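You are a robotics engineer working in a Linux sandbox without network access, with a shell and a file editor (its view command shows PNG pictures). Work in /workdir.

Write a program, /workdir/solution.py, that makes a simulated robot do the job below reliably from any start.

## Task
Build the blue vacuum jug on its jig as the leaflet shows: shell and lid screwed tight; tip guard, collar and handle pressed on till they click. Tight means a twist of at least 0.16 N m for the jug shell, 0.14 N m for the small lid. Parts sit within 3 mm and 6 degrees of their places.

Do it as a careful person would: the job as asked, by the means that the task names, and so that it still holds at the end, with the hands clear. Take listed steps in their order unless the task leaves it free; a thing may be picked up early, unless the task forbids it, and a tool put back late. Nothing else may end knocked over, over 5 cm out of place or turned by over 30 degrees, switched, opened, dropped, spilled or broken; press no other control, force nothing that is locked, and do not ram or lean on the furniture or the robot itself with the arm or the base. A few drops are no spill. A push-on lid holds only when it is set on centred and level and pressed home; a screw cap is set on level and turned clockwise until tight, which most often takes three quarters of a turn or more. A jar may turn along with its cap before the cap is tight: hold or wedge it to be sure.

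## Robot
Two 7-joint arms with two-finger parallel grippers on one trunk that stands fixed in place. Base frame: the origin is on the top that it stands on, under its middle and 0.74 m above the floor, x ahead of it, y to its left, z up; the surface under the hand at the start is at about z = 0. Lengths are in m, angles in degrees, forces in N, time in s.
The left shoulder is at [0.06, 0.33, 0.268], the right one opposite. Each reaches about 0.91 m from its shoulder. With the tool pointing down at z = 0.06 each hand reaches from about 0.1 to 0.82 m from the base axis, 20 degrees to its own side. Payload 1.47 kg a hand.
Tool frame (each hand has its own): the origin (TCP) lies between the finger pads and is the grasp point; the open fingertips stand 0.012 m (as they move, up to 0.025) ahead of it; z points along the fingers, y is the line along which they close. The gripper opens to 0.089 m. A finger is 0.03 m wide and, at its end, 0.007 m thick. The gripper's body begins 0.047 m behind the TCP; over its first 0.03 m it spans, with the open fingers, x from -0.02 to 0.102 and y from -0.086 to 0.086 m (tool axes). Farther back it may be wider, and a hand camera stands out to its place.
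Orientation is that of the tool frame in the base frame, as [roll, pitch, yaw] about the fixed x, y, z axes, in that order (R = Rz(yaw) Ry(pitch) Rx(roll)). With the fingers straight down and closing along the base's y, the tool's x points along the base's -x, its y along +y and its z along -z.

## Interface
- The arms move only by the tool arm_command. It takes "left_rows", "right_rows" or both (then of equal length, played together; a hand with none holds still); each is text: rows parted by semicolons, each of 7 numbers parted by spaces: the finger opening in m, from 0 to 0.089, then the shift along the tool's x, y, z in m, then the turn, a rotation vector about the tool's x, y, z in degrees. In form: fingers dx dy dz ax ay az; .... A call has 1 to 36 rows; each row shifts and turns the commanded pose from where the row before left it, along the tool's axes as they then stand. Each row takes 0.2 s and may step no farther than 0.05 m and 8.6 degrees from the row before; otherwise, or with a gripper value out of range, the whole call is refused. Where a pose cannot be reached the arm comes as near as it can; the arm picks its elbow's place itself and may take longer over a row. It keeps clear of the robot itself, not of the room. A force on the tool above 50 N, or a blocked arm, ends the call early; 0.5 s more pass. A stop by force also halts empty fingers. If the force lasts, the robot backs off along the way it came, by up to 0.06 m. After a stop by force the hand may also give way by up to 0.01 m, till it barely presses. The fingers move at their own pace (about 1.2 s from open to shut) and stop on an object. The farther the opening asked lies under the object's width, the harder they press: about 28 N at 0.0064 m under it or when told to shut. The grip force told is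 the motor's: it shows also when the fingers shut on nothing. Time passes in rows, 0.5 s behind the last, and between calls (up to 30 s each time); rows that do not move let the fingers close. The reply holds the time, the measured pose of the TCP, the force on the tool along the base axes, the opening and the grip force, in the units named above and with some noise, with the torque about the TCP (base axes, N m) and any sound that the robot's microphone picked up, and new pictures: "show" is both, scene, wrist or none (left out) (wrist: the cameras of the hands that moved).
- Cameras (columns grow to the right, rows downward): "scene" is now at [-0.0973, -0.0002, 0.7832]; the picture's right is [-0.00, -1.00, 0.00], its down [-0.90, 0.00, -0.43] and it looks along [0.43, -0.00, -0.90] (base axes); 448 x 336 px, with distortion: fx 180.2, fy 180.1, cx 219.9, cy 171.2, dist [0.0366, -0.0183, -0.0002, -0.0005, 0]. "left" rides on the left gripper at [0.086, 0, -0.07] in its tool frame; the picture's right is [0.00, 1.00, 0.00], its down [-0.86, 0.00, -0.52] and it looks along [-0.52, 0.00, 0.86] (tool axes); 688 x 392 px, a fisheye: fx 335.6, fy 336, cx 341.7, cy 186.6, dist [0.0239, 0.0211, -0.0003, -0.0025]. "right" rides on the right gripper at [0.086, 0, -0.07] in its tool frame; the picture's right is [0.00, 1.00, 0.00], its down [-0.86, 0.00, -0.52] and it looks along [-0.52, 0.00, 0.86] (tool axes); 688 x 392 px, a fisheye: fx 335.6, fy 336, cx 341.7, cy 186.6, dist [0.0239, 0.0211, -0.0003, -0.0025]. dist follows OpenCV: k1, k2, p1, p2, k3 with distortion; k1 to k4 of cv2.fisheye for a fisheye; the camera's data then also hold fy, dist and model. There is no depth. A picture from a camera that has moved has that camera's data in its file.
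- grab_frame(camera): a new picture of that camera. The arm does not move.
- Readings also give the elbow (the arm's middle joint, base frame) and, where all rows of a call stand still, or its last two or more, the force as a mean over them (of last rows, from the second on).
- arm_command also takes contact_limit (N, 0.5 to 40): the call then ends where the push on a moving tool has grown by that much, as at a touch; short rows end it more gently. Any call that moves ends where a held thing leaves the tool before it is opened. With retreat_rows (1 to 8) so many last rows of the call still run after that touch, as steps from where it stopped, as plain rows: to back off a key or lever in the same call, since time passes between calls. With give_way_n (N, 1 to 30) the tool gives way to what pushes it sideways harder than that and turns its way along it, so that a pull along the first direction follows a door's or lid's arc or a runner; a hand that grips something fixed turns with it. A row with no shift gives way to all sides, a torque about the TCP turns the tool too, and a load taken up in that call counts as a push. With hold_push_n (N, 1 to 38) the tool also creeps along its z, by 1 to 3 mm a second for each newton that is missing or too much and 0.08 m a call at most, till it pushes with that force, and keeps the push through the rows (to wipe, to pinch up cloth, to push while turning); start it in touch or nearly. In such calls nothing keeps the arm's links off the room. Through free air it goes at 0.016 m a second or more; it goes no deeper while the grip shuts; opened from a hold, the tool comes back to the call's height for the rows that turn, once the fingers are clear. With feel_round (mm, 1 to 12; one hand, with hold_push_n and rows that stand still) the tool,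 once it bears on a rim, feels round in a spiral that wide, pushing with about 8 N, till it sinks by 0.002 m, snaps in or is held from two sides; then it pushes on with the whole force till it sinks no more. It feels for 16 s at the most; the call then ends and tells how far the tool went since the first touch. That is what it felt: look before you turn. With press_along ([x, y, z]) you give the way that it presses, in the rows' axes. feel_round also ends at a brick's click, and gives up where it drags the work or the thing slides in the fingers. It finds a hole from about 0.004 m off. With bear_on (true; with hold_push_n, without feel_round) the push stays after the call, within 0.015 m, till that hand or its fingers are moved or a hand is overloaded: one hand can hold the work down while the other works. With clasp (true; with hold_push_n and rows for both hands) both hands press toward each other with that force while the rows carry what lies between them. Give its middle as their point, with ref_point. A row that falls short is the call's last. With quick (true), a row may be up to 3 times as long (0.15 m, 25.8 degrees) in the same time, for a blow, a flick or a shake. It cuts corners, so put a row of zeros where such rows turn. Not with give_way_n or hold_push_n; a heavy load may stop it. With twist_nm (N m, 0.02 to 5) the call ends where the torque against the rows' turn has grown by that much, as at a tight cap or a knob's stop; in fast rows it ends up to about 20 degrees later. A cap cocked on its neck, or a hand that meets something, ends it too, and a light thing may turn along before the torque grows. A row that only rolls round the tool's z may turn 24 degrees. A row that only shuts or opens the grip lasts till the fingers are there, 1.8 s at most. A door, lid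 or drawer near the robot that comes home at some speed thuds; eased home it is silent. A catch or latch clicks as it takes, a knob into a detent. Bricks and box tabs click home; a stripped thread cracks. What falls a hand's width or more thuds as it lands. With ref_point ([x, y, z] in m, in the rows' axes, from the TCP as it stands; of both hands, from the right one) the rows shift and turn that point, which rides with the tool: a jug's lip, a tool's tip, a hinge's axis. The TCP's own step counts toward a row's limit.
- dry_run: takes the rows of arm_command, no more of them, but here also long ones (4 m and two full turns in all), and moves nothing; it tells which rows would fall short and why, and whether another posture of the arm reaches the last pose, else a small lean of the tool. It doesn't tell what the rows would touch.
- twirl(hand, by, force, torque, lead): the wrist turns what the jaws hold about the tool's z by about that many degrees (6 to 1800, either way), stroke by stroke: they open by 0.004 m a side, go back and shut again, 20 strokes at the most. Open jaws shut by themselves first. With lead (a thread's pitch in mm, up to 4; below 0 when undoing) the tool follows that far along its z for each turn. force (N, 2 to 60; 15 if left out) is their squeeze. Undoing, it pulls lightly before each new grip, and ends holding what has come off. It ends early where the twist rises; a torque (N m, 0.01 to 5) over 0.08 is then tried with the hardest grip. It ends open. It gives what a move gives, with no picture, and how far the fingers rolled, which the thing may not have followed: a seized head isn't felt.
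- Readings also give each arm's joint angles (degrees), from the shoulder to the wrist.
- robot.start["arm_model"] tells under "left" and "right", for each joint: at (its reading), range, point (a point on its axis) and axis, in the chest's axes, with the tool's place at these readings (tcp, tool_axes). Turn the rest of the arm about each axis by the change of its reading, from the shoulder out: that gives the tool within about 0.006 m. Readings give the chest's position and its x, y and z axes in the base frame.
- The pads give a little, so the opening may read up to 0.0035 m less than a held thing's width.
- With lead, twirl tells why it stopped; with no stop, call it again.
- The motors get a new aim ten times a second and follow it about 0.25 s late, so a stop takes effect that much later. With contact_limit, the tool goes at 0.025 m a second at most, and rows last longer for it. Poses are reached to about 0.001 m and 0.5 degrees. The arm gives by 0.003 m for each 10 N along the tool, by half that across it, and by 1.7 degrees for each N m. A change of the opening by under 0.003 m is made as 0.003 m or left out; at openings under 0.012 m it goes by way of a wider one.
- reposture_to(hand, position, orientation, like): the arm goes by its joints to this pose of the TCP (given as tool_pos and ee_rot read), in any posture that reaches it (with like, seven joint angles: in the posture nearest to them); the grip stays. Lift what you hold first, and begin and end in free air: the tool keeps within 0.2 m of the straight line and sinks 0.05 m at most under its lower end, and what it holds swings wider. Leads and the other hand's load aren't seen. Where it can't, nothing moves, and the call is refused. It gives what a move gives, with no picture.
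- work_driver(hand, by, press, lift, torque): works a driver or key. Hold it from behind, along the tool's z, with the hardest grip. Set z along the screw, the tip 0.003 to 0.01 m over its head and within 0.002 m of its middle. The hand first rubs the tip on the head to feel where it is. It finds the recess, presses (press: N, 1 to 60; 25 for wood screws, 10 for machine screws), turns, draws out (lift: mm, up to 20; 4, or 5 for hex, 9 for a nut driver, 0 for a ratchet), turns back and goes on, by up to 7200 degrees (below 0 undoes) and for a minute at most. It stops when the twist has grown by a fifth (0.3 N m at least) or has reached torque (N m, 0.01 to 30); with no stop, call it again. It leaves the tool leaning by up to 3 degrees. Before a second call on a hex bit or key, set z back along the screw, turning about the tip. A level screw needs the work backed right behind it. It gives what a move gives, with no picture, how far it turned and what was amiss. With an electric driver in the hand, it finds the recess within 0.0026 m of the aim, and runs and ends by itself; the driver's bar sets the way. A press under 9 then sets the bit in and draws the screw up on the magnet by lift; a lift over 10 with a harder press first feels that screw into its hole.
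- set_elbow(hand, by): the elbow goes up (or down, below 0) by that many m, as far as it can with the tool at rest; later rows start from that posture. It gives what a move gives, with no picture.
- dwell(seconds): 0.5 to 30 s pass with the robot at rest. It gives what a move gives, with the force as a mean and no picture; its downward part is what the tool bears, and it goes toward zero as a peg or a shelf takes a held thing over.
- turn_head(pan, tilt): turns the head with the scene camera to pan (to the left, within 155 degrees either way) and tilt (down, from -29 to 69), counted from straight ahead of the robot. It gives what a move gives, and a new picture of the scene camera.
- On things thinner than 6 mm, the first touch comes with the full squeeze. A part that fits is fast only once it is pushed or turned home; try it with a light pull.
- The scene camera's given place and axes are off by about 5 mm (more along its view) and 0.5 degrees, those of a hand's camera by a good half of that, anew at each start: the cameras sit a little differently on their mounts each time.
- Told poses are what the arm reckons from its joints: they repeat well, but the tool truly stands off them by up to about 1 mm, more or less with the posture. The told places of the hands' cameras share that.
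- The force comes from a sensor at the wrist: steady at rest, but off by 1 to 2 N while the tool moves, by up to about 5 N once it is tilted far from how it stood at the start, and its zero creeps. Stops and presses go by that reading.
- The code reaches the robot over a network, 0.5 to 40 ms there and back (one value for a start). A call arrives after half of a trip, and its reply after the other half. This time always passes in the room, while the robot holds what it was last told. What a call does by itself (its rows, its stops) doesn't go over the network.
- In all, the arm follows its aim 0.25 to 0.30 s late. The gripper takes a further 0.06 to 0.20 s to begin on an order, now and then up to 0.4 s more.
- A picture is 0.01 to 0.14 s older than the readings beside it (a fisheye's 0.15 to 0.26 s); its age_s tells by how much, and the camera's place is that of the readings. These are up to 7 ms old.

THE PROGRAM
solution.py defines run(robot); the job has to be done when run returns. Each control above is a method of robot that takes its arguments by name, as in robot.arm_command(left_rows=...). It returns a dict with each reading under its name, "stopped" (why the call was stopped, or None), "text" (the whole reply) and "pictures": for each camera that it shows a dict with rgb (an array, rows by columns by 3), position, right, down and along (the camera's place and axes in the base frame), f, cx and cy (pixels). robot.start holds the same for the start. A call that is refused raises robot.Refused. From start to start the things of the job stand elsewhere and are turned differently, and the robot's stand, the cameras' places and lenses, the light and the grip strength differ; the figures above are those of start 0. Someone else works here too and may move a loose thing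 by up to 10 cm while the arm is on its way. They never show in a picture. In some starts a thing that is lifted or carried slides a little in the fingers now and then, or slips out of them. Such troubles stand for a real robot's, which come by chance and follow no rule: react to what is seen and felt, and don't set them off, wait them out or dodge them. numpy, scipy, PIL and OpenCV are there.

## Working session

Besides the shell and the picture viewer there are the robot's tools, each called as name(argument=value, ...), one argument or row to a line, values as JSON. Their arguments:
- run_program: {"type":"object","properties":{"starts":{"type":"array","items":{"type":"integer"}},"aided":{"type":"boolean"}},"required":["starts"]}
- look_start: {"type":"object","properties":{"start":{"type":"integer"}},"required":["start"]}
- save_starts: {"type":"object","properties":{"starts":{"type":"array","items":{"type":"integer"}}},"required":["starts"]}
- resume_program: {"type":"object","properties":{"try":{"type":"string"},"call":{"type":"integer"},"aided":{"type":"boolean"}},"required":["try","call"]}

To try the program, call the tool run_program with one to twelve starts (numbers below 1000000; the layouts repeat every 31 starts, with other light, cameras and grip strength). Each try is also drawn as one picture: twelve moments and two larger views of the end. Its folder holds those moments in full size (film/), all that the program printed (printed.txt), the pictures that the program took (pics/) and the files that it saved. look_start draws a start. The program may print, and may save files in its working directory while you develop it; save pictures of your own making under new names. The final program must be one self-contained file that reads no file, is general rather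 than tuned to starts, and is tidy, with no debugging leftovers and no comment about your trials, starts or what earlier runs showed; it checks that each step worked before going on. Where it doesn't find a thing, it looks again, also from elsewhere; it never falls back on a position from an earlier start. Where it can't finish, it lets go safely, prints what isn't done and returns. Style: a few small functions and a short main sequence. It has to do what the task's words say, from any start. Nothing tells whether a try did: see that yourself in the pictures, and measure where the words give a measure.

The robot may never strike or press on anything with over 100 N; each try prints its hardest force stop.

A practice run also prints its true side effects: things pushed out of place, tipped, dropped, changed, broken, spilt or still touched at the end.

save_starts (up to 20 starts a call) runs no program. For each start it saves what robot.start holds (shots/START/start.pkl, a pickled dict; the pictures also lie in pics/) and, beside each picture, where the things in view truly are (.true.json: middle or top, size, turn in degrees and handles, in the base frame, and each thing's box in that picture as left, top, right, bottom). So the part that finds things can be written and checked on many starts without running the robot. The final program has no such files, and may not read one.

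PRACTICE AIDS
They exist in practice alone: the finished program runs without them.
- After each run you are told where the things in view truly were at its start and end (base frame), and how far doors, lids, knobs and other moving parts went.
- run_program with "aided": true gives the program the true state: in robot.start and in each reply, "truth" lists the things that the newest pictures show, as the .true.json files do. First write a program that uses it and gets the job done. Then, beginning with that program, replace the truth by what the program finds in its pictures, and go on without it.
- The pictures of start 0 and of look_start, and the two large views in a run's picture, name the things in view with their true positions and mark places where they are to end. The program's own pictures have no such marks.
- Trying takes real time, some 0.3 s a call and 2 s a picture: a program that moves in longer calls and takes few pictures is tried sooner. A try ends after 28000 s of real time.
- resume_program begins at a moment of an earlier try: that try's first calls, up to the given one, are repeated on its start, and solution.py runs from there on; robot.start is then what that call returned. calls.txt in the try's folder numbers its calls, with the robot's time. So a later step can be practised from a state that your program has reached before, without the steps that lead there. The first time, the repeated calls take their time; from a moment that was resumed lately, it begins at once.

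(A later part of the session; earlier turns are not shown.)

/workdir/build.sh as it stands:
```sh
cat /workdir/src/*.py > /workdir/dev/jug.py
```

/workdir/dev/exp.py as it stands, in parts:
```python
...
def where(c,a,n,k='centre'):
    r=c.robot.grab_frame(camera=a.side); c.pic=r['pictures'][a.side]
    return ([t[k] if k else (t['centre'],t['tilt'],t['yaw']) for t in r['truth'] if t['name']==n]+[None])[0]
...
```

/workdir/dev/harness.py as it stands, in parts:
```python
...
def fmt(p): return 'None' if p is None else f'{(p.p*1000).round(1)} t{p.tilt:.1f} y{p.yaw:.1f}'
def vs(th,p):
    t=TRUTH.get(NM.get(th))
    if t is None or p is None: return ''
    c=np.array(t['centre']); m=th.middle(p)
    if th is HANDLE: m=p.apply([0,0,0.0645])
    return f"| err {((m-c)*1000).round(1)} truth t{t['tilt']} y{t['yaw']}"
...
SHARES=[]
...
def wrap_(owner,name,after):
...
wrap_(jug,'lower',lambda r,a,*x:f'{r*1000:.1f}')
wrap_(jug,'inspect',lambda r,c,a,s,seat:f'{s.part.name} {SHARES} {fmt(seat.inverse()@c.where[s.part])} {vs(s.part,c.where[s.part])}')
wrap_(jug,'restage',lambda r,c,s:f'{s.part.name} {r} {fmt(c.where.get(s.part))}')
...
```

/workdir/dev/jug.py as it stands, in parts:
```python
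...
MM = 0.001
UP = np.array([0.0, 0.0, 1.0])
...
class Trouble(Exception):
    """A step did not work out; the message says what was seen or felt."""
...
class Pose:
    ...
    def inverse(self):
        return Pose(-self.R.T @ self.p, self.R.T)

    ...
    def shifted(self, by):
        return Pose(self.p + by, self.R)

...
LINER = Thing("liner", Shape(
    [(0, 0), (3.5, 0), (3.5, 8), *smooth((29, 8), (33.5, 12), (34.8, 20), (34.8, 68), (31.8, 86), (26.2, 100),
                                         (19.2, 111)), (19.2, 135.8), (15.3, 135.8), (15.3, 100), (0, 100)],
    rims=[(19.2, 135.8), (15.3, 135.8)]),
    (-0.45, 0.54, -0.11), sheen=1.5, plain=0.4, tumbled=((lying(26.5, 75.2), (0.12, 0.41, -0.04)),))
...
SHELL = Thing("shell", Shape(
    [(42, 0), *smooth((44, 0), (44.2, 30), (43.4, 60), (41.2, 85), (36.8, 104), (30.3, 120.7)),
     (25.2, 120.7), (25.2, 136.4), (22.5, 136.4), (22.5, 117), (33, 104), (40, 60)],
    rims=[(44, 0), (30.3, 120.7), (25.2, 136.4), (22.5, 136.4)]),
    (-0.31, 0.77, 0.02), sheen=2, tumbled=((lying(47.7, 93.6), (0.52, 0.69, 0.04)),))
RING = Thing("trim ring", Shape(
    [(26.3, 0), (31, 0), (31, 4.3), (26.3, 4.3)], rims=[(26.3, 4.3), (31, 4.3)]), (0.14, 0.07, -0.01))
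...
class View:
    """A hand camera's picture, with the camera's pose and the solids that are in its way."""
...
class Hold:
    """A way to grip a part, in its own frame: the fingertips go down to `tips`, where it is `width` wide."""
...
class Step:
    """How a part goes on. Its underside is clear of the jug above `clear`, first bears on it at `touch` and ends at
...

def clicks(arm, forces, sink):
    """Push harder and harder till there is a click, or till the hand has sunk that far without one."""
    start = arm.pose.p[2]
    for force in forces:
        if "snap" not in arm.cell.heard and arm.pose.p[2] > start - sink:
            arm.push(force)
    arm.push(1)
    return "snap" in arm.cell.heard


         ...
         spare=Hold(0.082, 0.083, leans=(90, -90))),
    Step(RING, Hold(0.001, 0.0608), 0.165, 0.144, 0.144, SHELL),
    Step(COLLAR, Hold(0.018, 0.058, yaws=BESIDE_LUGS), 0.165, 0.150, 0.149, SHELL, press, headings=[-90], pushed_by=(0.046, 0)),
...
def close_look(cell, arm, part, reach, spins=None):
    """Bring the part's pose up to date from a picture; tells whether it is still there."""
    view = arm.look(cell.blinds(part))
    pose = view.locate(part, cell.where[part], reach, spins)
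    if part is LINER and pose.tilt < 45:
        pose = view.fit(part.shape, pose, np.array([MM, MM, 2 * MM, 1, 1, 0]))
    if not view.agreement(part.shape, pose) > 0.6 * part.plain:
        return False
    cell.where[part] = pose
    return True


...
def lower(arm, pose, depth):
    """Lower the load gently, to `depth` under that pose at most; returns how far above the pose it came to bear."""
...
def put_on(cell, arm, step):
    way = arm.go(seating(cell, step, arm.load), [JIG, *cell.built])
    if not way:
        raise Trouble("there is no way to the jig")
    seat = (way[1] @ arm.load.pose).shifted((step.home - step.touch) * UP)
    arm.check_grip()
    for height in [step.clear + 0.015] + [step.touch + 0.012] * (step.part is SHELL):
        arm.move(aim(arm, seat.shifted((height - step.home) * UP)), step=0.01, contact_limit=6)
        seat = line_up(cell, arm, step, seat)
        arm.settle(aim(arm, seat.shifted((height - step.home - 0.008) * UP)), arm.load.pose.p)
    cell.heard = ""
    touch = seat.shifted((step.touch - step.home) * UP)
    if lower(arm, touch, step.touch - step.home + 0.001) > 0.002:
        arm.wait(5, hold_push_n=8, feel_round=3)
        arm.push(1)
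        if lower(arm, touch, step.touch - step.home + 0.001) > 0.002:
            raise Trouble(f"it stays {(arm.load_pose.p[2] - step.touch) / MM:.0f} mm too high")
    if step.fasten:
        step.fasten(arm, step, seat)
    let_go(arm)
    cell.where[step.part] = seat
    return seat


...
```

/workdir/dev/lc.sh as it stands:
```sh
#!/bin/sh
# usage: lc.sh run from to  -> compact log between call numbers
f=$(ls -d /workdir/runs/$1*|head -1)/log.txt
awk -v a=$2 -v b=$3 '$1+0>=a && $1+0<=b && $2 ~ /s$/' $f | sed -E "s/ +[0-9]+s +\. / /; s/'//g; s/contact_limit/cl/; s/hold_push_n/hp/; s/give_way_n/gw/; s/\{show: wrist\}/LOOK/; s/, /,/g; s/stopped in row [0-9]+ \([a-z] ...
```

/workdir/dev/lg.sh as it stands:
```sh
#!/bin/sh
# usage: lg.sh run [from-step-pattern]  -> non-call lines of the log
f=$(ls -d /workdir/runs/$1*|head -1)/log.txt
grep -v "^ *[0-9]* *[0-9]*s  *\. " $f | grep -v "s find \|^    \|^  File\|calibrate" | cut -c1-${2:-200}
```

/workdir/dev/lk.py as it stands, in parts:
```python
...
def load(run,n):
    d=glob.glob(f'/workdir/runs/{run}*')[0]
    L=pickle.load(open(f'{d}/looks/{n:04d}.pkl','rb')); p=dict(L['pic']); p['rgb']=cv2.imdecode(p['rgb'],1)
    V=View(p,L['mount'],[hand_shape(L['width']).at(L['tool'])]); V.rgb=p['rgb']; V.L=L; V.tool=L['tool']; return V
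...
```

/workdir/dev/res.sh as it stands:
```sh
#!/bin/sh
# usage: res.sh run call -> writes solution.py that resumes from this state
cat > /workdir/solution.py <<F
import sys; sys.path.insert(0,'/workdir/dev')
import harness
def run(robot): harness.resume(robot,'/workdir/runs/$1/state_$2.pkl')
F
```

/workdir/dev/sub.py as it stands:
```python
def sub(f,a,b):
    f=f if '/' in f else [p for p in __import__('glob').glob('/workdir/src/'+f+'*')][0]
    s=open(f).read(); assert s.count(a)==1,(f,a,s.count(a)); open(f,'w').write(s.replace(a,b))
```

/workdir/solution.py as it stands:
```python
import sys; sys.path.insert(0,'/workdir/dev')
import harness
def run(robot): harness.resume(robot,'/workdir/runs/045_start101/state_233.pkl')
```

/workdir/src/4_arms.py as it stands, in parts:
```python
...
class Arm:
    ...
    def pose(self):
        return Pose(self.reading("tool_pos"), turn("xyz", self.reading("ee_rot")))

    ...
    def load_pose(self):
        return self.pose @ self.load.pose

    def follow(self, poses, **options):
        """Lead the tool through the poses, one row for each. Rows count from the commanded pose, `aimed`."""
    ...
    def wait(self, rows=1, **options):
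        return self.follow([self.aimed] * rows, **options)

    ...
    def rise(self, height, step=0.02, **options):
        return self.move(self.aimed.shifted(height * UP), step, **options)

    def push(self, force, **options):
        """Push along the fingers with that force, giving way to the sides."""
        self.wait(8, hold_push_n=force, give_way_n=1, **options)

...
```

```bash
cd /workdir && sh dev/lc.sh 047 274 345 200; sh dev/lg.sh 047 | sed -n 20,70p
```

```text
274 arm r 12 499.8 [0.2797,0.0101,0.1957] [179.6,0.3,127.6] q-71.1 F [-0.1,0.1,-0.5] M [-0.01,-0.02,0.0] w 0.0596 0.1 
275 arm r 2 500.8 [0.28,0.0098,0.1712] [179.7,0.4,127.3] q-70.7 F [-0.3,0.0,0.1] M [0.01,-0.05,0.0] w 0.0596 0.2 
276 arm r 1 501.5 [0.281,0.0101,0.1711] [179.7,0.4,127.3] q-70.8 F [-0.3,0.1,-0.2] M [-0.01,-0.05,0.0] w 0.0596 0.1 
277 arm r 2 503.4 [0.2808,0.01,0.1711] [179.6,0.4,127.3] q-70.7 F [-0.7,-0.4,0.1] M [0.04,-0.07,-0.01] w 0.05 16.8 
278 arm r 30 {hp: 5,twist_nm: 0.1} 506.0 [0.2812,0.0096,0.1707] [179.7,0.0,85.3] q-29.6 F [-0.2,-0.8,-0.3] M [0.02,-0.05,-0.02] w 0.05 17.0 [the torque grew by the amount asked
279 arm r 1 {hp: 5} 506.8 [0.2809,0.0103,0.1707] [179.6,-0.1,83.6] q-27.7 F [-1.8,-1.1,3.8] M [-0.07,-0.03,0.12] w 0.05 16.6 
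280 arm r 1 {hp: 5} 507.5 [0.2808,0.0103,0.1707] [179.6,0.0,81.7] q-25.8 F [-1.7,-2.0,4.3] M [-0.09,0.02,0.12] w 0.05 16.7 
281 arm r 1 {hp: 5} 508.3 [0.2808,0.0104,0.1708] [179.7,0.1,79.8] q-23.9 F [-1.8,-2.1,4.6] M [-0.07,0.02,0.15] w 0.05 17.2 
282 arm r 1 {hp: 5} 509.0 [0.2808,0.0104,0.1708] [179.7,0.1,77.8] q-21.9 F [-2.2,-2.7,6.2] M [-0.08,0.02,0.22] w 0.05 16.9 
283 arm r 1 {hp: 5} 509.8 [0.2808,0.0105,0.1707] [179.7,0.1,75.5] q-19.6 F [-1.5,-2.0,3.9] M [-0.05,0.02,0.24] w 0.05 16.3 
284 arm r 1 {hp: 5} 510.5 [0.2808,0.0105,0.1707] [179.6,0.1,73.9] q-18.0 F [-1.9,-3.1,6.3] M [-0.04,0.06,0.26] w 0.05 16.9 
285 arm r 1 {hp: 5} 511.3 [0.2808,0.0102,0.1707] [179.7,0.0,71.9] q-16.1 F [-1.1,-0.6,3.7] M [0.01,0.04,0.28] w 0.05 16.3 
286 arm r 1 {hp: 5} 512.0 [0.2806,0.0104,0.1706] [179.6,0.1,69.8] q-13.9 F [-1.7,-3.0,6.2] M [-0.07,0.07,0.31] w 0.05 16.6 
287 arm r 5 {hp: 1} 513.6 [0.2807,0.0102,0.1707] [179.7,0.0,69.7] q-13.9 F [-0.5,-0.4,-0.2] M [0.01,0.04,0.27] w 0.05 16.9 
288 arm r 2 514.5 [0.2808,0.0098,0.1707] [179.7,0.0,76.4] q-20.6 F [0.1,0.0,0.2] M [0.08,-0.01,-0.01] w 0.05 16.5 
289 arm r 2 515.9 [0.2809,0.01,0.172] [179.7,0.0,76.4] q-20.6 F [0.2,-0.2,0.1] M [0.03,0.03,0.0] w 0.0596 0.0 
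290 arm r 3 517.0 [0.2808,0.0094,0.1842] [179.6,0.0,76.4] q-20.8 F [-0.2,-0.1,-0.1] M [0.03,-0.03,0.0] w 0.0596 0.1 
291 arm r 3 518.2 [0.2809,0.0101,0.2297] [179.6,-0.1,76.3] q-21.2 F [-0.1,-0.2,0.0] M [0.03,-0.02,0.0] w 0.0596 0.0 
292 arm r 1 LOOK 518.9 [0.2808,0.0101,0.2293] [179.7,0.0,76.4] q-21.2 F [-0.1,-0.2,-0.2] M [0.03,-0.02,0.0] w 0.0596 0.0 
292 267s inspect shell [0.78] [ 0.4 -0.9 1.3] t0.7 y0.0 | err [0.9 0.2 1.5] truth t0 y-70.0
293 rep r 1 521.1 [0.3299,-0.3603,0.3601] [-179.9,0.0,0.2] q-6.4 F [-0.3,-0.2,-0.2] M [0.04,-0.05,0.0] w 0.0596 0.1 
293 269s === STEP trim ring
293 270s take trim ring left lean 0 [ 70. 23. 0. 113. -0. 44. 9.]
294 arm l 2 523.4 [0.3299,0.3601,0.36] [179.9,-0.2,-0.1] q-6.3 F [0.0,0.3,-0.2] M [-0.06,-0.01,-0.01] w 0.0732 0.0 
295 rep l 1 525.7 [0.2457,-0.1686,0.0811] [-179.9,-0.2,-59.9] q10.5 F [-0.1,0.3,-0.4] M [-0.06,-0.02,-0.01] w 0.0732 0.0 
296 arm l 1 LOOK 526.5 [0.2462,-0.1683,0.0812] [-179.9,-0.2,-59.9] q10.5 F [-0.1,0.4,-0.3] M [-0.07,-0.01,-0.01] w 0.0732 0.1 
296 274s close_look trim ring True [0.94] [ 244.9 -168.1 -0.3] t0.0 y0.0 | err [-0.1 -0.1 -0.1] truth t0 y-58.0
297 arm l 1 527.4 [0.245,-0.1686,0.0768] [-179.9,-0.2,-59.9] q10.6 F [0.2,0.5,-0.5] M [-0.08,0.02,-0.01] w 0.0732 0.1 
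298 arm l 6 {cl: 8} 530.0 [0.245,-0.1679,0.0238] [-179.9,-0.2,-59.9] q11.0 F [0.0,0.4,-0.4] M [-0.07,-0.01,-0.01] w 0.0732 0.2 
299 arm l 1 530.8 [0.245,-0.168,0.0211] [-179.9,-0.2,-59.9] q11.0 F [0.1,0.4,-0.4] M [-0.08,0.0,-0.01] w 0.0732 0.1 
300 arm l 1 LOOK 531.5 [0.245,-0.168,0.0212] [-179.9,-0.2,-59.9] q11.0 F [0.1,0.4,-0.2] M [-0.07,0.0,-0.01] w 0.0732 0.0 
300 279s close_look trim ring True [0.84] [ 244.8 -168. 0.2] t0.0 y0.0 | err [-0.2 0. 0.3] truth t0 y-58.0
301 arm l 1 532.3 [0.245,-0.1679,0.0211] [-179.9,-0.2,-59.9] q11.0 F [0.1,0.4,-0.3] M [-0.07,0.0,-0.01] w 0.0732 0.0 
302 arm l 1 533.1 [0.245,-0.1679,0.022] [-179.9,-0.2,-59.9] q11.0 F [0.1,0.3,-0.3] M [-0.06,0.01,-0.01] w 0.0732 0.0 
303 arm l 2 534.4 [0.245,-0.168,0.0221] [-179.9,-0.2,-59.9] q11.0 F [0.2,0.4,0.0] M [-0.07,0.02,-0.01] w 0.0608 18.1 
304 arm l 4 535.8 [0.2448,-0.1681,0.0383] [-179.9,-0.2,-59.9] q11.0 F [0.2,0.3,-0.2] M [-0.05,0.02,-0.01] w 0.0608 18.5 
305 arm l 4 537.1 [0.2446,-0.1678,0.0827] [-179.9,-0.2,-59.9] q10.9 F [0.0,0.5,-0.3] M [-0.09,-0.01,-0.01] w 0.0608 18.9 
306 rep l 1 538.4 [0.2435,-0.0973,0.2026] [-179.9,-0.2,-59.8] q7.1 F [0.0,0.5,-0.5] M [-0.09,-0.01,-0.01] w 0.0608 18.3 
307 rep l 1 540.2 [0.2804,0.0093,0.2271] [-179.9,-0.2,-59.9] q-3.8 F [0.2,0.5,-0.4] M [-0.09,0.03,-0.01] w 0.0608 18.7 
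308 arm l 3 {cl: 6} 542.5 [0.2806,0.0102,0.2021] [-179.9,-0.2,-59.9] q-3.9 F [0.2,0.3,-0.2] M [-0.05,0.02,-0.01] w 0.0608 19.4 
309 arm l 1 LOOK 543.3 [0.2807,0.01,0.2023] [-179.9,-0.2,-59.9] q-3.9 F [0.1,0.3,-0.1] M [-0.05,0.01,-0.01] w 0.0608 18.7 
309 290s refit trim ring [0.61] moved [-0.1 0. -0.3] [ 0. -0.1 -0. ] | err [-0.3 0.1 0.8] truth t0 y-58.0
309 291s line_up [0.65] [280.5 9.1 144. ] t0.0 y0.2 shift [-0.3 -1.1 0. ]
310 arm l 1 544.2 [0.281,0.0089,0.1939] [-179.9,-0.2,-59.9] q-3.9 F [0.2,0.5,-0.5] M [-0.08,0.02,-0.01] w 0.0608 18.5 
311 arm l 8 {cl: 4} 546.2 [0.2809,0.0084,0.1756] [-180.0,-0.2,-59.9] q-4.0 F [0.2,0.0,0.5] M [-0.08,0.02,-0.01] w 0.0608 16.7 ["TOUCH
312 arm l 3 {cl: 4} 547.2 [0.281,0.0084,0.1755] [-180.0,-0.2,-59.9] q-4.0 F [0.2,0.1,0.2] M [-0.06,0.01,0.0] w 0.0608 16.1 ["TOUCH
313 arm l 3 {cl: 4} 548.2 [0.281,0.0083,0.1754] [-180.0,-0.2,-59.9] q-4.1 F [0.3,0.3,0.2] M [-0.13,0.03,-0.01] w 0.0608 17.1 ["TOUCH
313 306s lower 9.8
314 arm l 5 {hp: 8,feel_round: 3} 565.4 [0.2826,0.0066,0.174] [-179.9,-0.2,-58.6] q-3.1 F [-3.2,2.3,10.0] M [-0.04,0.09,-0.07] w 0.0608 16.6 [the left tool went since the first touch: [0.0014,-0.0015,
315 arm l 8 {hp: 1,gw: 1} 567.5 [0.2815,0.008,0.1737] [-179.9,-0.3,-58.0] q-2.5 F [-0.4,0.8,2.6] M [-0.07,0.03,-0.01] w 0.0608 17.0 
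316 arm l 3 {cl: 4} 568.5 [0.2815,0.0079,0.1737] [-179.9,-0.2,-58.1] q-2.5 F [-0.1,0.3,0.6] M [-0.1,-0.02,-0.01] w 0.0608 17.0 ["TOUCH
316 378s lower 8.1
316 378s PRINT trim ring: it stays 8 mm too high
317 arm l 4 {cl: 10} 570.4 [0.2817,0.0082,0.2065] [-179.9,-0.2,-58.1] q-2.6 F [-0.1,1.0,0.0] M [-0.14,-0.02,-0.01] w 0.0608 16.4 
318 rep l 1 572.8 [0.2821,0.009,0.256] [-179.9,-0.1,-58.0] q-2.8 F [-0.1,0.4,-0.5] M [-0.07,-0.02,-0.01] w 0.0608 16.7 
319 rep l 1 575.0 [0.3995,0.4606,0.0815] [180.0,0.1,30.0] q9.2 F [0.3,0.6,-0.2] M [-0.08,0.04,-0.01] w 0.0608 17.2 
320 arm l 1 LOOK 575.8 [0.4,0.4603,0.0815] [180.0,0.1,29.9] q9.1 F [0.2,0.4,0.2] M [-0.07,0.02,-0.01] w 0.0608 16.4 
320 391s refit trim ring [0.22,0.56,0.56] moved [-0.6 0. -3.7] [ -0.1 -17.8 -0. ] | err [ 0.3 -0.2 1.7] truth t19 y33.0
321 arm l 3 577.5 [0.3963,0.4573,0.0574] [-179.9,-17.9,30.0] q30.0 F [-0.2,0.5,0.3] M [-0.11,0.01,-0.03] w 0.0608 16.7 
322 arm l 1 578.3 [0.3965,0.4589,0.0575] [-179.8,-17.8,30.0] q29.7 F [-0.1,0.4,0.2] M [-0.1,0.01,-0.03] w 0.0608 16.4 
323 arm l 4 {cl: 6} 580.7 [0.3977,0.4587,0.0245] [180.0,-17.8,30.0] q71.6 F [-0.9,0.1,2.4] M [-0.15,0.02,-0.05] w 0.0608 16.4 ["TOUCH
324 arm l 3 {cl: 4} 581.6 [0.3963,0.4586,0.0245] [180.0,-17.8,29.9] q71.5 F [-0.7,0.5,3.1] M [-0.19,0.02,-0.06] w 0.0608 16.8 ["TOUCH
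325 arm l 3 {cl: 4} 582.6 [0.396,0.4584,0.0245] [180.0,-17.8,30.0] q71.8 F [-1.7,0.3,3.4] M [-0.18,0.04,-0.07] w 0.0608 16.8 ["TOUCH
326 arm l 3 {cl: 4} 583.5 [0.3959,0.4583,0.0244] [180.0,-17.8,30.0] q71.8 F [-1.5,0.1,3.8] M [-0.16,0.05,-0.05] w 0.0608 16.6 ["TOUCH
326 400s lower 7.0
327 arm l 2 585.0 [0.3959,0.4583,0.0244] [180.0,-17.8,30.1] q72.2 F [-0.2,0.3,-0.1] M [-0.08,-0.01,-0.02] w 0.07 0.0 
328 arm l 4 586.4 [0.3932,0.4564,0.0352] [180.0,-17.8,30.0] q56.1 F [-0.5,0.1,-0.2] M [-0.05,-0.05,-0.03] w 0.07 0.1 
329 arm l 3 587.6 [0.3811,0.4497,0.0793] [180.0,-17.9,30.1] q23.0 F [-0.2,0.1,0.3] M [-0.06,0.0,-0.02] w 0.07 0.0 
330 rep l 1 589.9 [0.3299,0.3597,0.3599] [-179.9,0.0,0.0] q-6.0 F [0.3,0.5,-0.2] M [-0.09,0.04,-0.01] w 0.07 0.0 
331 rep l 1 593.9 [0.3983,0.5005,0.3457] [-179.9,-31.1,179.8] q158.8 F [0.2,0.8,-0.3] M [-0.07,0.03,0.04] w 0.07 0.1 
332 arm l 1 LOOK 594.7 [0.3981,0.5002,0.3458] [-179.9,-31.1,179.7] q158.7 F [0.1,0.8,-0.4] M [-0.06,0.03,0.03] w 0.07 0.1 
333 rep l 1 598.8 [0.432,0.36,0.3454] [179.8,-30.9,0.1] q-7.9 F [-0.3,0.4,0.6] M [-0.1,0.03,-0.04] w 0.07 0.2 
334 arm l 1 LOOK 599.5 [0.4321,0.3601,0.3455] [179.7,-30.9,0.2] q-7.8 F [-0.2,0.4,0.7] M [-0.1,0.04,-0.03] w 0.07 0.0 
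334 414s find trim ring n=2 [399.2 458.4 -0. ] t0.0 y0.0 [(0.97,0.99)]
335 rep l 1 601.6 [0.3301,0.3598,0.36] [179.9,-0.4,0.0] q-6.6 F [-0.2,0.2,-0.1] M [-0.05,-0.02,-0.02] w 0.07 0.0 
335 417s take trim ring left lean 0 [-21. -5. 0. 150. -0. 35. -1.]
336 arm l 2 603.5 [0.3304,0.3598,0.36] [179.9,0.1,0.0] q-6.5 F [0.1,0.4,-0.1] M [-0.06,0.01,-0.02] w 0.0741 0.0 
337 rep l 1 605.3 [0.3994,0.4584,0.0818] [-179.9,0.2,19.9] q-0.5 F [-0.1,0.4,0.3] M [-0.07,-0.02,-0.01] w 0.0741 0.1 
338 arm l 1 LOOK 606.1 [0.3994,0.4583,0.0818] [-179.9,0.1,19.8] q-0.5 F [0.2,0.6,0.1] M [-0.09,0.01,-0.01] w 0.0741 0.2 
338 421s close_look trim ring True [0.95] [399.1 459.8 -0.1] t0.0 y0.0 | err [ 0.1 -1.2 0.1] truth t0 y33.0
339 arm l 1 607.0 [0.3996,0.4596,0.0765] [-179.9,0.1,19.8] q-0.7 F [0.1,0.3,0.0] M [-0.05,0.01,-0.01] w 0.0741 0.1 
340 arm l 6 {cl: 8} 609.6 [0.399,0.4594,0.0247] [-179.9,0.1,19.8] q-1.1 F [0.0,0.4,0.0] M [-0.08,0.0,0.0] w 0.0741 0.0 
341 arm l 1 610.4 [0.3992,0.4593,0.0214] [-179.9,0.1,19.8] q-1.1 F [0.0,0.6,0.2] M [-0.09,0.0,-0.01] w 0.0741 0.1 
342 arm l 1 LOOK 611.1 [0.3992,0.4594,0.0215] [-179.9,0.1,19.8] q-1.1 F [0.2,0.6,0.2] M [-0.1,0.02,0.0] w 0.0741 0.0 
342 426s close_look trim ring True [0.96] [399.2 459.7 0.8] t0.0 y0.0 | err [ 0.2 -1.3 0.9] truth t0 y33.0
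343 arm l 1 611.9 [0.3991,0.4595,0.0224] [-179.9,0.1,19.8] q-1.1 F [0.0,0.4,0.0] M [-0.07,-0.01,-0.01] w 0.0741 0.1 
344 arm l 2 614.0 [0.3991,0.4594,0.0225] [-179.9,0.1,19.8] q-1.0 F [0.0,0.4,0.2] M [-0.06,0.0,-0.01] w 0.0601 16.0 
345 arm l 4 615.3 [0.3991,0.4593,0.0384] [-179.9,0.1,19.8] q-0.9 F [0.2,0.3,0.2] M [-0.06,0.04,-0.01] w 0.0601 16.2 
320  391s refit trim ring [0.22, 0.56, 0.56] moved [-0.6  0.  -3.7] [ -0.1 -17.8  -0. ] | err [ 0.3 -0.2  1.7] truth t19 y33.0
326  400s lower 7.0
335  417s take trim ring left lean 0 [-21.  -5.   0. 150.  -0.  35.  -1.]
338  421s close_look trim ring True [0.95] [399.1 459.8  -0.1] t0.0 y0.0 | err [ 0.1 -1.2  0.1] truth t0 y33.0
342  426s close_look trim ring True [0.96] [399.2 459.7   0.8] t0.0 y0.0 | err [ 0.2 -1.3  0.9] truth t0 y33.0
349  440s refit trim ring [0.71] moved [0. 0. 0.] [ 0. -0.  0.] | err [ 0.2 -0.   0. ] truth t0 y-56.0
349  440s line_up [0.68] [280.3   9.4 144. ] t0.0 y-89.8 shift [-0.5 -0.9  0. ]
353  454s lower 10.4
358  540s lower 8.5
358  540s PRINT trim ring: it stays 8 mm too high
362  554s refit trim ring [0.21, 0.54, 0.54] moved [-0.   0.1 -3. ] [  0.  -17.9   0. ] | err [ 0.8 -0.4  1.1] truth t17 y32.0
368  563s lower 6.5
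377  580s take trim ring left lean 0 [-21.  -5.   0. 150.  -0.  35.  -1.]
380  585s close_look trim ring True [0.97] [399.8 458.7  -0.1] t0.0 y0.0 | err [-0.2 -1.3  0.1] truth t0 y32.0
384  589s close_look trim ring True [0.94] [400.1 459.    0.8] t0.0 y0.0 | err [ 0.1 -1.   1. ] truth t0 y32.0
391  605s refit trim ring [0.56] moved [0.1 0.  0.3] [0. 0. 0.] | err [-0.8  0.5  0.7] truth t0 y-58.0
391  605s line_up [0.66] [280.4   9.3 144. ] t0.0 y-89.8 shift [-0.4 -0.9  0. ]
395  612s lower 10.7
400  684s lower 8.7
400  684s PRINT trim ring: it stays 9 mm too high
404  697s refit trim ring [0.24, 0.51, 0.51] moved [ 0.2  0.1 -2.7] [ -0.  -17.7  -0. ] | err [1.  0.1 0.8] truth t16 y32.0
409  704s lower 6.0
418  719s take trim ring left lean 0 [-21.  -5.   0. 150.  -0.  35.  -1.]
421  723s close_look trim ring True [0.96] [399.6 458.7  -0.2] t0.0 y0.0 | err [-0.4 -1.3 -0. ] truth t0 y31.0
425  727s close_look trim ring True [0.94] [399.6 458.6   0.7] t0.0 y0.0 | err [-0.4 -1.4  0.8] truth t0 y31.0
430  737s PRINT trim ring: the left arm was stopped on its way: stopped (left hand): the held thing left the tool; the commanded pose is now the measured one
466  832s PRINT giving up: not found: trim ring
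466  832s PRINT not done: trim ring, collar, handle, strainer, lid
466  832s END
```

```bash
cd /workdir && sh dev/lc.sh 047 425 434 200; sh dev/lc.sh 047 346 358 150
```

```text
425 arm l 1 LOOK 772.9 [0.3996,0.4588,0.0218] [179.9,0.0,20.0] q-1.4 F [0.5,0.3,0.2] M [-0.07,0.06,-0.01] w 0.0732 0.0 
425 727s close_look trim ring True [0.94] [399.6 458.6 0.7] t0.0 y0.0 | err [-0.4 -1.4 0.8] truth t0 y31.0
426 arm l 1 773.7 [0.3996,0.4588,0.0218] [179.9,0.0,20.0] q-1.4 F [0.4,0.4,0.1] M [-0.07,0.05,-0.01] w 0.0732 0.1 
427 arm l 2 775.8 [0.3998,0.4586,0.0226] [179.9,0.0,20.0] q-1.3 F [0.5,0.6,0.1] M [-0.1,0.05,-0.02] w 0.0596 16.4 
428 arm l 5 777.3 [0.3994,0.4586,0.0386] [-180.0,0.0,20.0] q-1.1 F [0.5,0.4,-0.1] M [-0.08,0.06,-0.02] w 0.0596 16.5 
429 arm l 4 778.7 [0.3993,0.4587,0.0822] [-180.0,0.0,20.0] q-0.6 F [0.2,0.4,-0.1] M [-0.07,0.02,-0.01] w 0.0596 16.4 
430 rep l 1 781.1 [0.286,0.0136,0.2257] [-179.6,0.2,-68.5] q-13.9 F [0.3,0.5,-0.1] M [-0.09,0.02,-0.01] w 0.0519 0.1 [stopped (left hand): the held thing left the tool
430 737s PRINT trim ring: the left arm was stopped on its way: stopped (left hand): the held thing left the tool
431 arm l 3 782.2 [0.2865,0.0139,0.2255] [-179.5,0.2,-68.5] q-13.9 F [0.4,0.5,-0.2] M [-0.09,0.03,-0.01] w 0.0519 0.1 
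432 arm l 2 783.6 [0.2865,0.0139,0.2254] [-179.5,0.2,-68.5] q-13.9 F [0.4,0.5,-0.2] M [-0.09,0.04,-0.01] w 0.07 0.0 
433 arm l 3 784.7 [0.2866,0.0138,0.237] [-179.5,0.1,-68.5] q-14.0 F [0.4,0.6,-0.4] M [-0.09,0.04,-0.02] w 0.07 0.1 
434 arm l 3 785.9 [0.2861,0.0137,0.2826] [-179.5,0.1,-68.5] q-14.1 F [0.8,0.4,-0.1] M [-0.07,0.1,-0.02] w 0.07 0.1 
346 arm l 4 616.7 [0.3988,0.459,0.0826] [-179.9,0.1,19.8] q-0.6 F [0.3,0.4,-0.2] M [-0.07,0.04,-0.01] w 0.0601 16.5 
347 rep l 1 619.7 [0.2811,0.0102,0.2262] [-179.9,0.2,-69.8] q-14.7 F [0.2,0.4,0.0] M [-0.06,0.03,-0.01] w 0.0601 16.8 
348 arm l 3 {cl: 6} 622.0 [0.2811,0.01,0.2017] [-179.9,0.2,-69.8] q-14.7 F [0.1,0.2,0.0] M [-0.04,0.0,-0.01] w 0.0601 17.0 
349 arm l 1 LOOK 622.8 [0.2811,0.0101,0.2016] [-179.9,0.2,-69.8] q-14.7 F [0.0,0.4,0.0] M [-0.06,-0.01,-0.01] w 0.0601 16.8 
349 440s refit trim ring [0.71] moved [0. 0. 0.] [ 0. -0. 0.] | err [ 0.2 -0. 0. ] truth t0 y-56.0
349 440s line_up [0.68] [280.3 9.4 144. ] t0.0 y-89.8 shift [-0.5 -0.9 0. ]
350 arm l 1 623.8 [0.2798,0.0093,0.1936] [179.9,0.0,-69.8] q-14.8 F [0.1,0.3,-0.2] M [-0.07,0.01,-0.01] w 0.0601 16.8 
351 arm l 8 {cl: 4} 625.7 [0.2802,0.0093,0.1762] [179.8,-0.1,-69.8] q-14.9 F [0.2,0.4,0.7] M [-0.09,-0.02,0.0] w 0.0601 16.4 ["TOUCH
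352 arm l 3 {cl: 4} 626.7 [0.2802,0.0092,0.1762] [179.8,-0.1,-69.8] q-14.9 F [0.2,0.7,0.8] M [-0.09,0.02,0.0] w 0.0601 16.3 ["TOUCH
353 arm l 3 {cl: 4} 627.7 [0.2803,0.0091,0.1761] [179.8,-0.1,-69.8] q-14.9 F [0.1,0.9,0.4] M [-0.1,-0.02,-0.01] w 0.0601 15.8 ["TOUCH
353 454s lower 10.4
354 arm l 5 {hp: 8,feel_round: 3} 644.8 [0.282,0.0089,0.1743] [179.5,-0.5,-67.5] q-13.5 F [-5.1,-0.4,10.8] M [-0.1,0.3,0.03] w 0.0601 16.1 [the left t
355 arm l 8 {hp: 1,gw: 1} 647.0 [0.2806,0.0106,0.1746] [-179.3,-0.9,-68.0] q-12.8 F [-0.3,-0.4,0.5] M [-0.11,0.03,-0.01] w 0.0601 16.2 
356 arm l 3 {cl: 4} 647.9 [0.2805,0.0105,0.1744] [-179.3,-0.9,-68.0] q-12.8 F [-0.1,-0.3,0.7] M [-0.1,0.06,-0.01] w 0.0601 16.0 ["TOUCH
357 arm l 3 {cl: 4} 648.9 [0.2809,0.0102,0.1743] [-179.3,-1.0,-68.0] q-12.9 F [-0.8,-0.8,0.4] M [-0.09,0.02,-0.02] w 0.0601 16.4 ["TOUCH
358 arm l 3 {cl: 4} 649.9 [0.2808,0.0099,0.1742] [-179.3,-1.1,-68.0] q-12.8 F [0.0,-0.7,0.4] M [-0.12,0.07,-0.01] w 0.0601 16.1 ["TOUCH
358 540s lower 8.5
358 540s PRINT trim ring: it stays 8 mm too high
```

View /workdir/runs/047_start101/film.png

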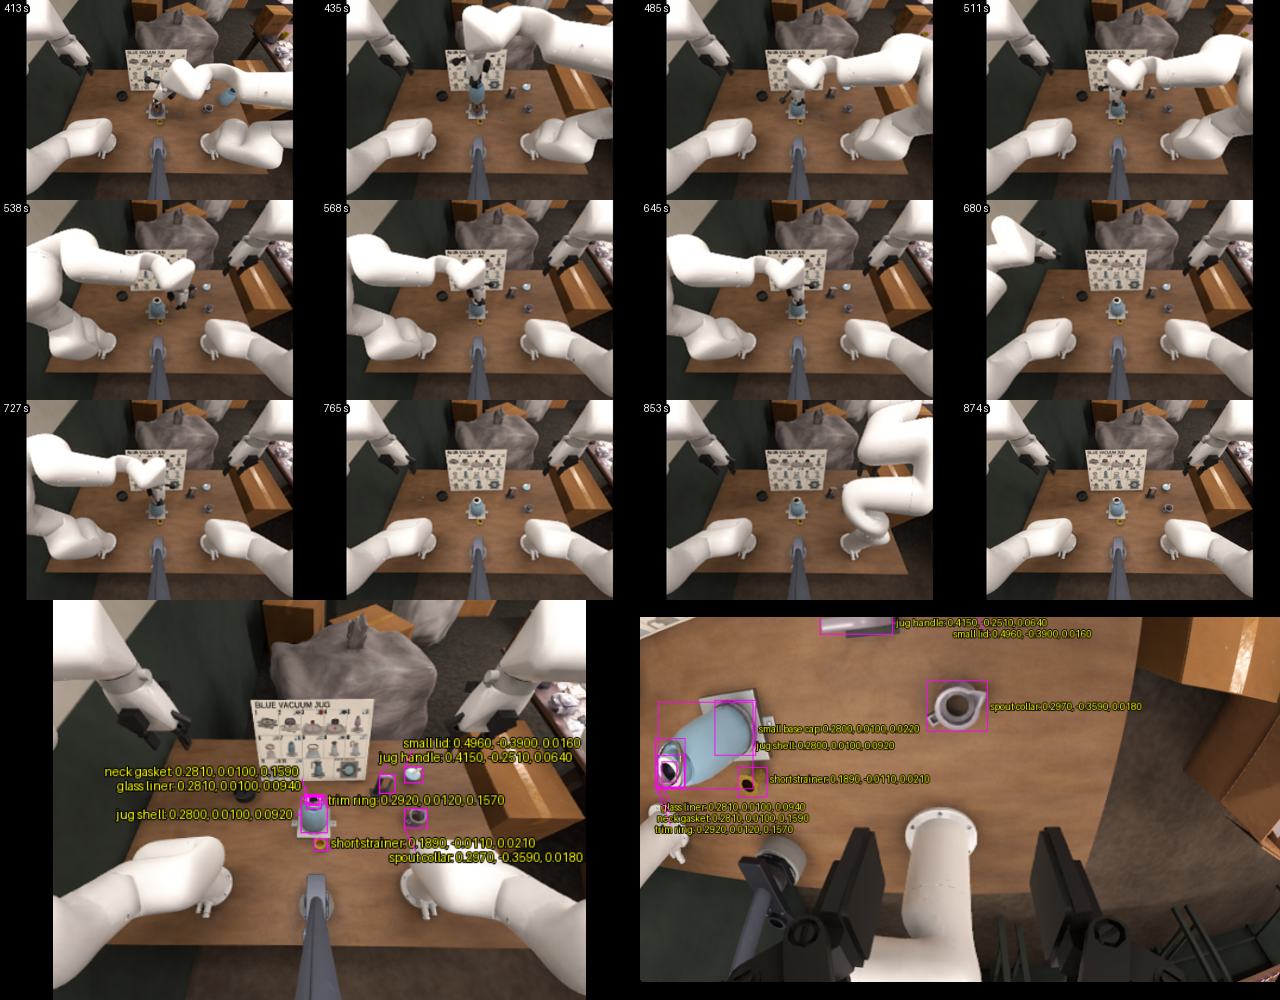

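```bash
cd /workdir/dev && python - <<'E'
from sub import sub
sub('6','''def clicks(arm, forces, sink):''','''def rock_over_neck(arm, step, seat):
    """A thin ring swings between the pads where it catches, so it is led down over the rim in a zigzag."""
    arm.rise(step.touch - arm.load_pose.p[2], step=0.004)
    centre, across = arm.aimed, 1.5 * MM * arm.aimed.R[:, 0]
    zigzag = [centre.shifted(across * (-1) ** k - (k + down) * MM * UP) for k in range(8) for down in (0, 0, 1, 1)]
    arm.follow(zigzag + [centre.shifted(-8 * MM * UP)])
    if lower(arm, seat, 0.001) > 0.003:
        raise Trouble("it sticks on the neck")


def clicks(arm, forces, sink):''')
sub('6','Step(RING, Hold(0.001, 0.0608), 0.165, 0.144, 0.144, SHELL),','Step(RING, Hold(0, 0.0608), 0.165, 0.164, 0.144, SHELL, rock_over_neck),')
sub('7','''    if lower(arm, touch, step.touch - step.home + 0.001) > 0.002:
        arm.wait(5, hold_push_n=8, feel_round=3)
        arm.push(1)
        if lower(arm, touch, step.touch - step.home + 0.001) > 0.002:''','''    depth = 0 if step.part is RING else step.touch - step.home + 0.001
    if lower(arm, touch, depth) > 0.002:
        arm.wait(5, hold_push_n=8, feel_round=3)
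        arm.push(1)
        if lower(arm, touch, depth) > 0.002:''')
sub('6','''    arm.rise(step.touch - arm.load_pose.p[2], step=0.004)
    centre''','''    centre''')
sub('7','''    cell.where[part] = pose
    off = seat''','''    cell.where[part] = Pose([*pose.p[:2], seat.p[2]], pose.R) if part is LINER else seat
    off = seat''')
sub('7','''    cell.where[part] = pose
    return True''','''    cell.where[part] = pose if part is LINER else Pose([*pose.p[:2], cell.where[part].p[2]], pose.R)
    return True''')
sub('/workdir/dev/harness.py',"""wrap_(jug,'inspect',lambda r,c,a,s,seat:f'{s.part.name} {SHARES} {fmt(seat.inverse()@c.where[s.part])} {vs(s.part,c.where[s.part])}')""",
"""_fit=View.fit; LAST=[None]
def fit(s,*a,**k): LAST[0]=_fit(s,*a,**k); return LAST[0]
View.fit=fit
wrap_(jug,'inspect',lambda r,c,a,s,seat:f'{s.part.name} {SHARES} {fmt(seat.inverse()@LAST[0])} {vs(s.part,LAST[0])}')""")
E
cd ..; sh build.sh; ls runs/047_start101/state*; python - <<'E'
import pickle,sys
sys.path.insert(0,'dev'); import jug
S=pickle.load(open('runs/047_start101/state_293.pkl','rb'))
p=S['where']['shell']; print(p.p); S['where']['shell']=jug.Pose([0.2807,0.0100,0.024]); pickle.dump(S,open('runs/047_start101/state_293.pkl','wb'))
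E
sh dev/res.sh 047_start101 293; sed -n 60p runs/047_start101/calls.txt | cut -c1-100; wc -l runs/047_start101/calls.txt
```

```text
runs/047_start101/state_233.pkl
runs/047_start101/state_293.pkl
[0.28071847 0.00936266 0.02534499]
60 156.8 s arm_command
466 runs/047_start101/calls.txt
```

```bash
cd /workdir/dev && python - <<'E'
from sub import sub
sub('7','''    cell.where[part] = pose if part is LINER else Pose([*pose.p[:2], cell.where[part].p[2]], pose.R)
''','''    on_bench = part is not LINER and abs(pose.p[2]) < 0.003
    cell.where[part] = Pose(pose.p * [1, 1, 0], pose.R) if on_bench else pose
''')
E
cd ..; sh build.sh
```

```text
(no output)
```

resume_program(
  try="047_start101",
  call=293,
  aided=true,
)

```text
start 101: the program ran to its end; ended at 877 s after 181 calls; force stops 0; side effects: none; picture: runs/048_start101/film.png
truly, at the start (base frame, m): small base cap middle [0.369, -0.106, 0.01], turned 72.0 degrees; rubber cushion middle [0.162, 0.303, 0.006], turned -57.0 degrees; glass liner middle [0.485, 0.311, 0.068], turned -117.0 degrees; neck gasket middle [0.402, 0.184, 0.006], turned -55.0 degrees; trim ring middle [0.245, -0.168, 0.002], turned -58.0 degrees; short strainer middle [0.189, -0.011, 0.021], turned 99.0 degrees; tip guard middle [0.323, 0.163, 0.006], turned -1.0 degrees; jug shell middle [0.204, 0.224, 0.043], turned 94.0 degrees; spout collar middle [0.273, -0.297, 0.018], turned -71.0 degrees; jug handle middle [0.415, -0.251, 0.064], turned 90.0 degrees; small lid middle [0.496, -0.39, 0.016], turned 126.0 degrees; leaflet middle [0.566, 0.015, 0.133], turned -89.0 degrees
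truly, at the end (base frame, m): small base cap middle [0.28, 0.01, 0.022], turned 29.0 degrees; glass liner middle [0.281, 0.01, 0.094], turned -179.0 degrees; neck gasket middle [0.281, 0.01, 0.159], turned -59.0 degrees; trim ring middle [0.28, 0.011, 0.146], turned -60.0 degrees; short strainer middle [0.189, -0.011, 0.021], turned 99.0 degrees; jug shell middle [0.28, 0.01, 0.092], turned -72.0 degrees; spout collar middle [0.28, 0.011, 0.167], turned -91.0 degrees; jug handle middle [0.262, -0.476, 0.008], turned 137.0 degrees; small lid middle [0.496, -0.39, 0.016], turned 126.0 degrees
handle: it stays 8 mm too high
handle: the fingers stand at 7.1 mm, not at 14.9
handle: the fingers stand at 8.4 mm, not at 14.9
handle: the fingers stand at 8.4 mm, not at 14.9
giving up: the handle does not go on
not done: handle, strainer, lid
```

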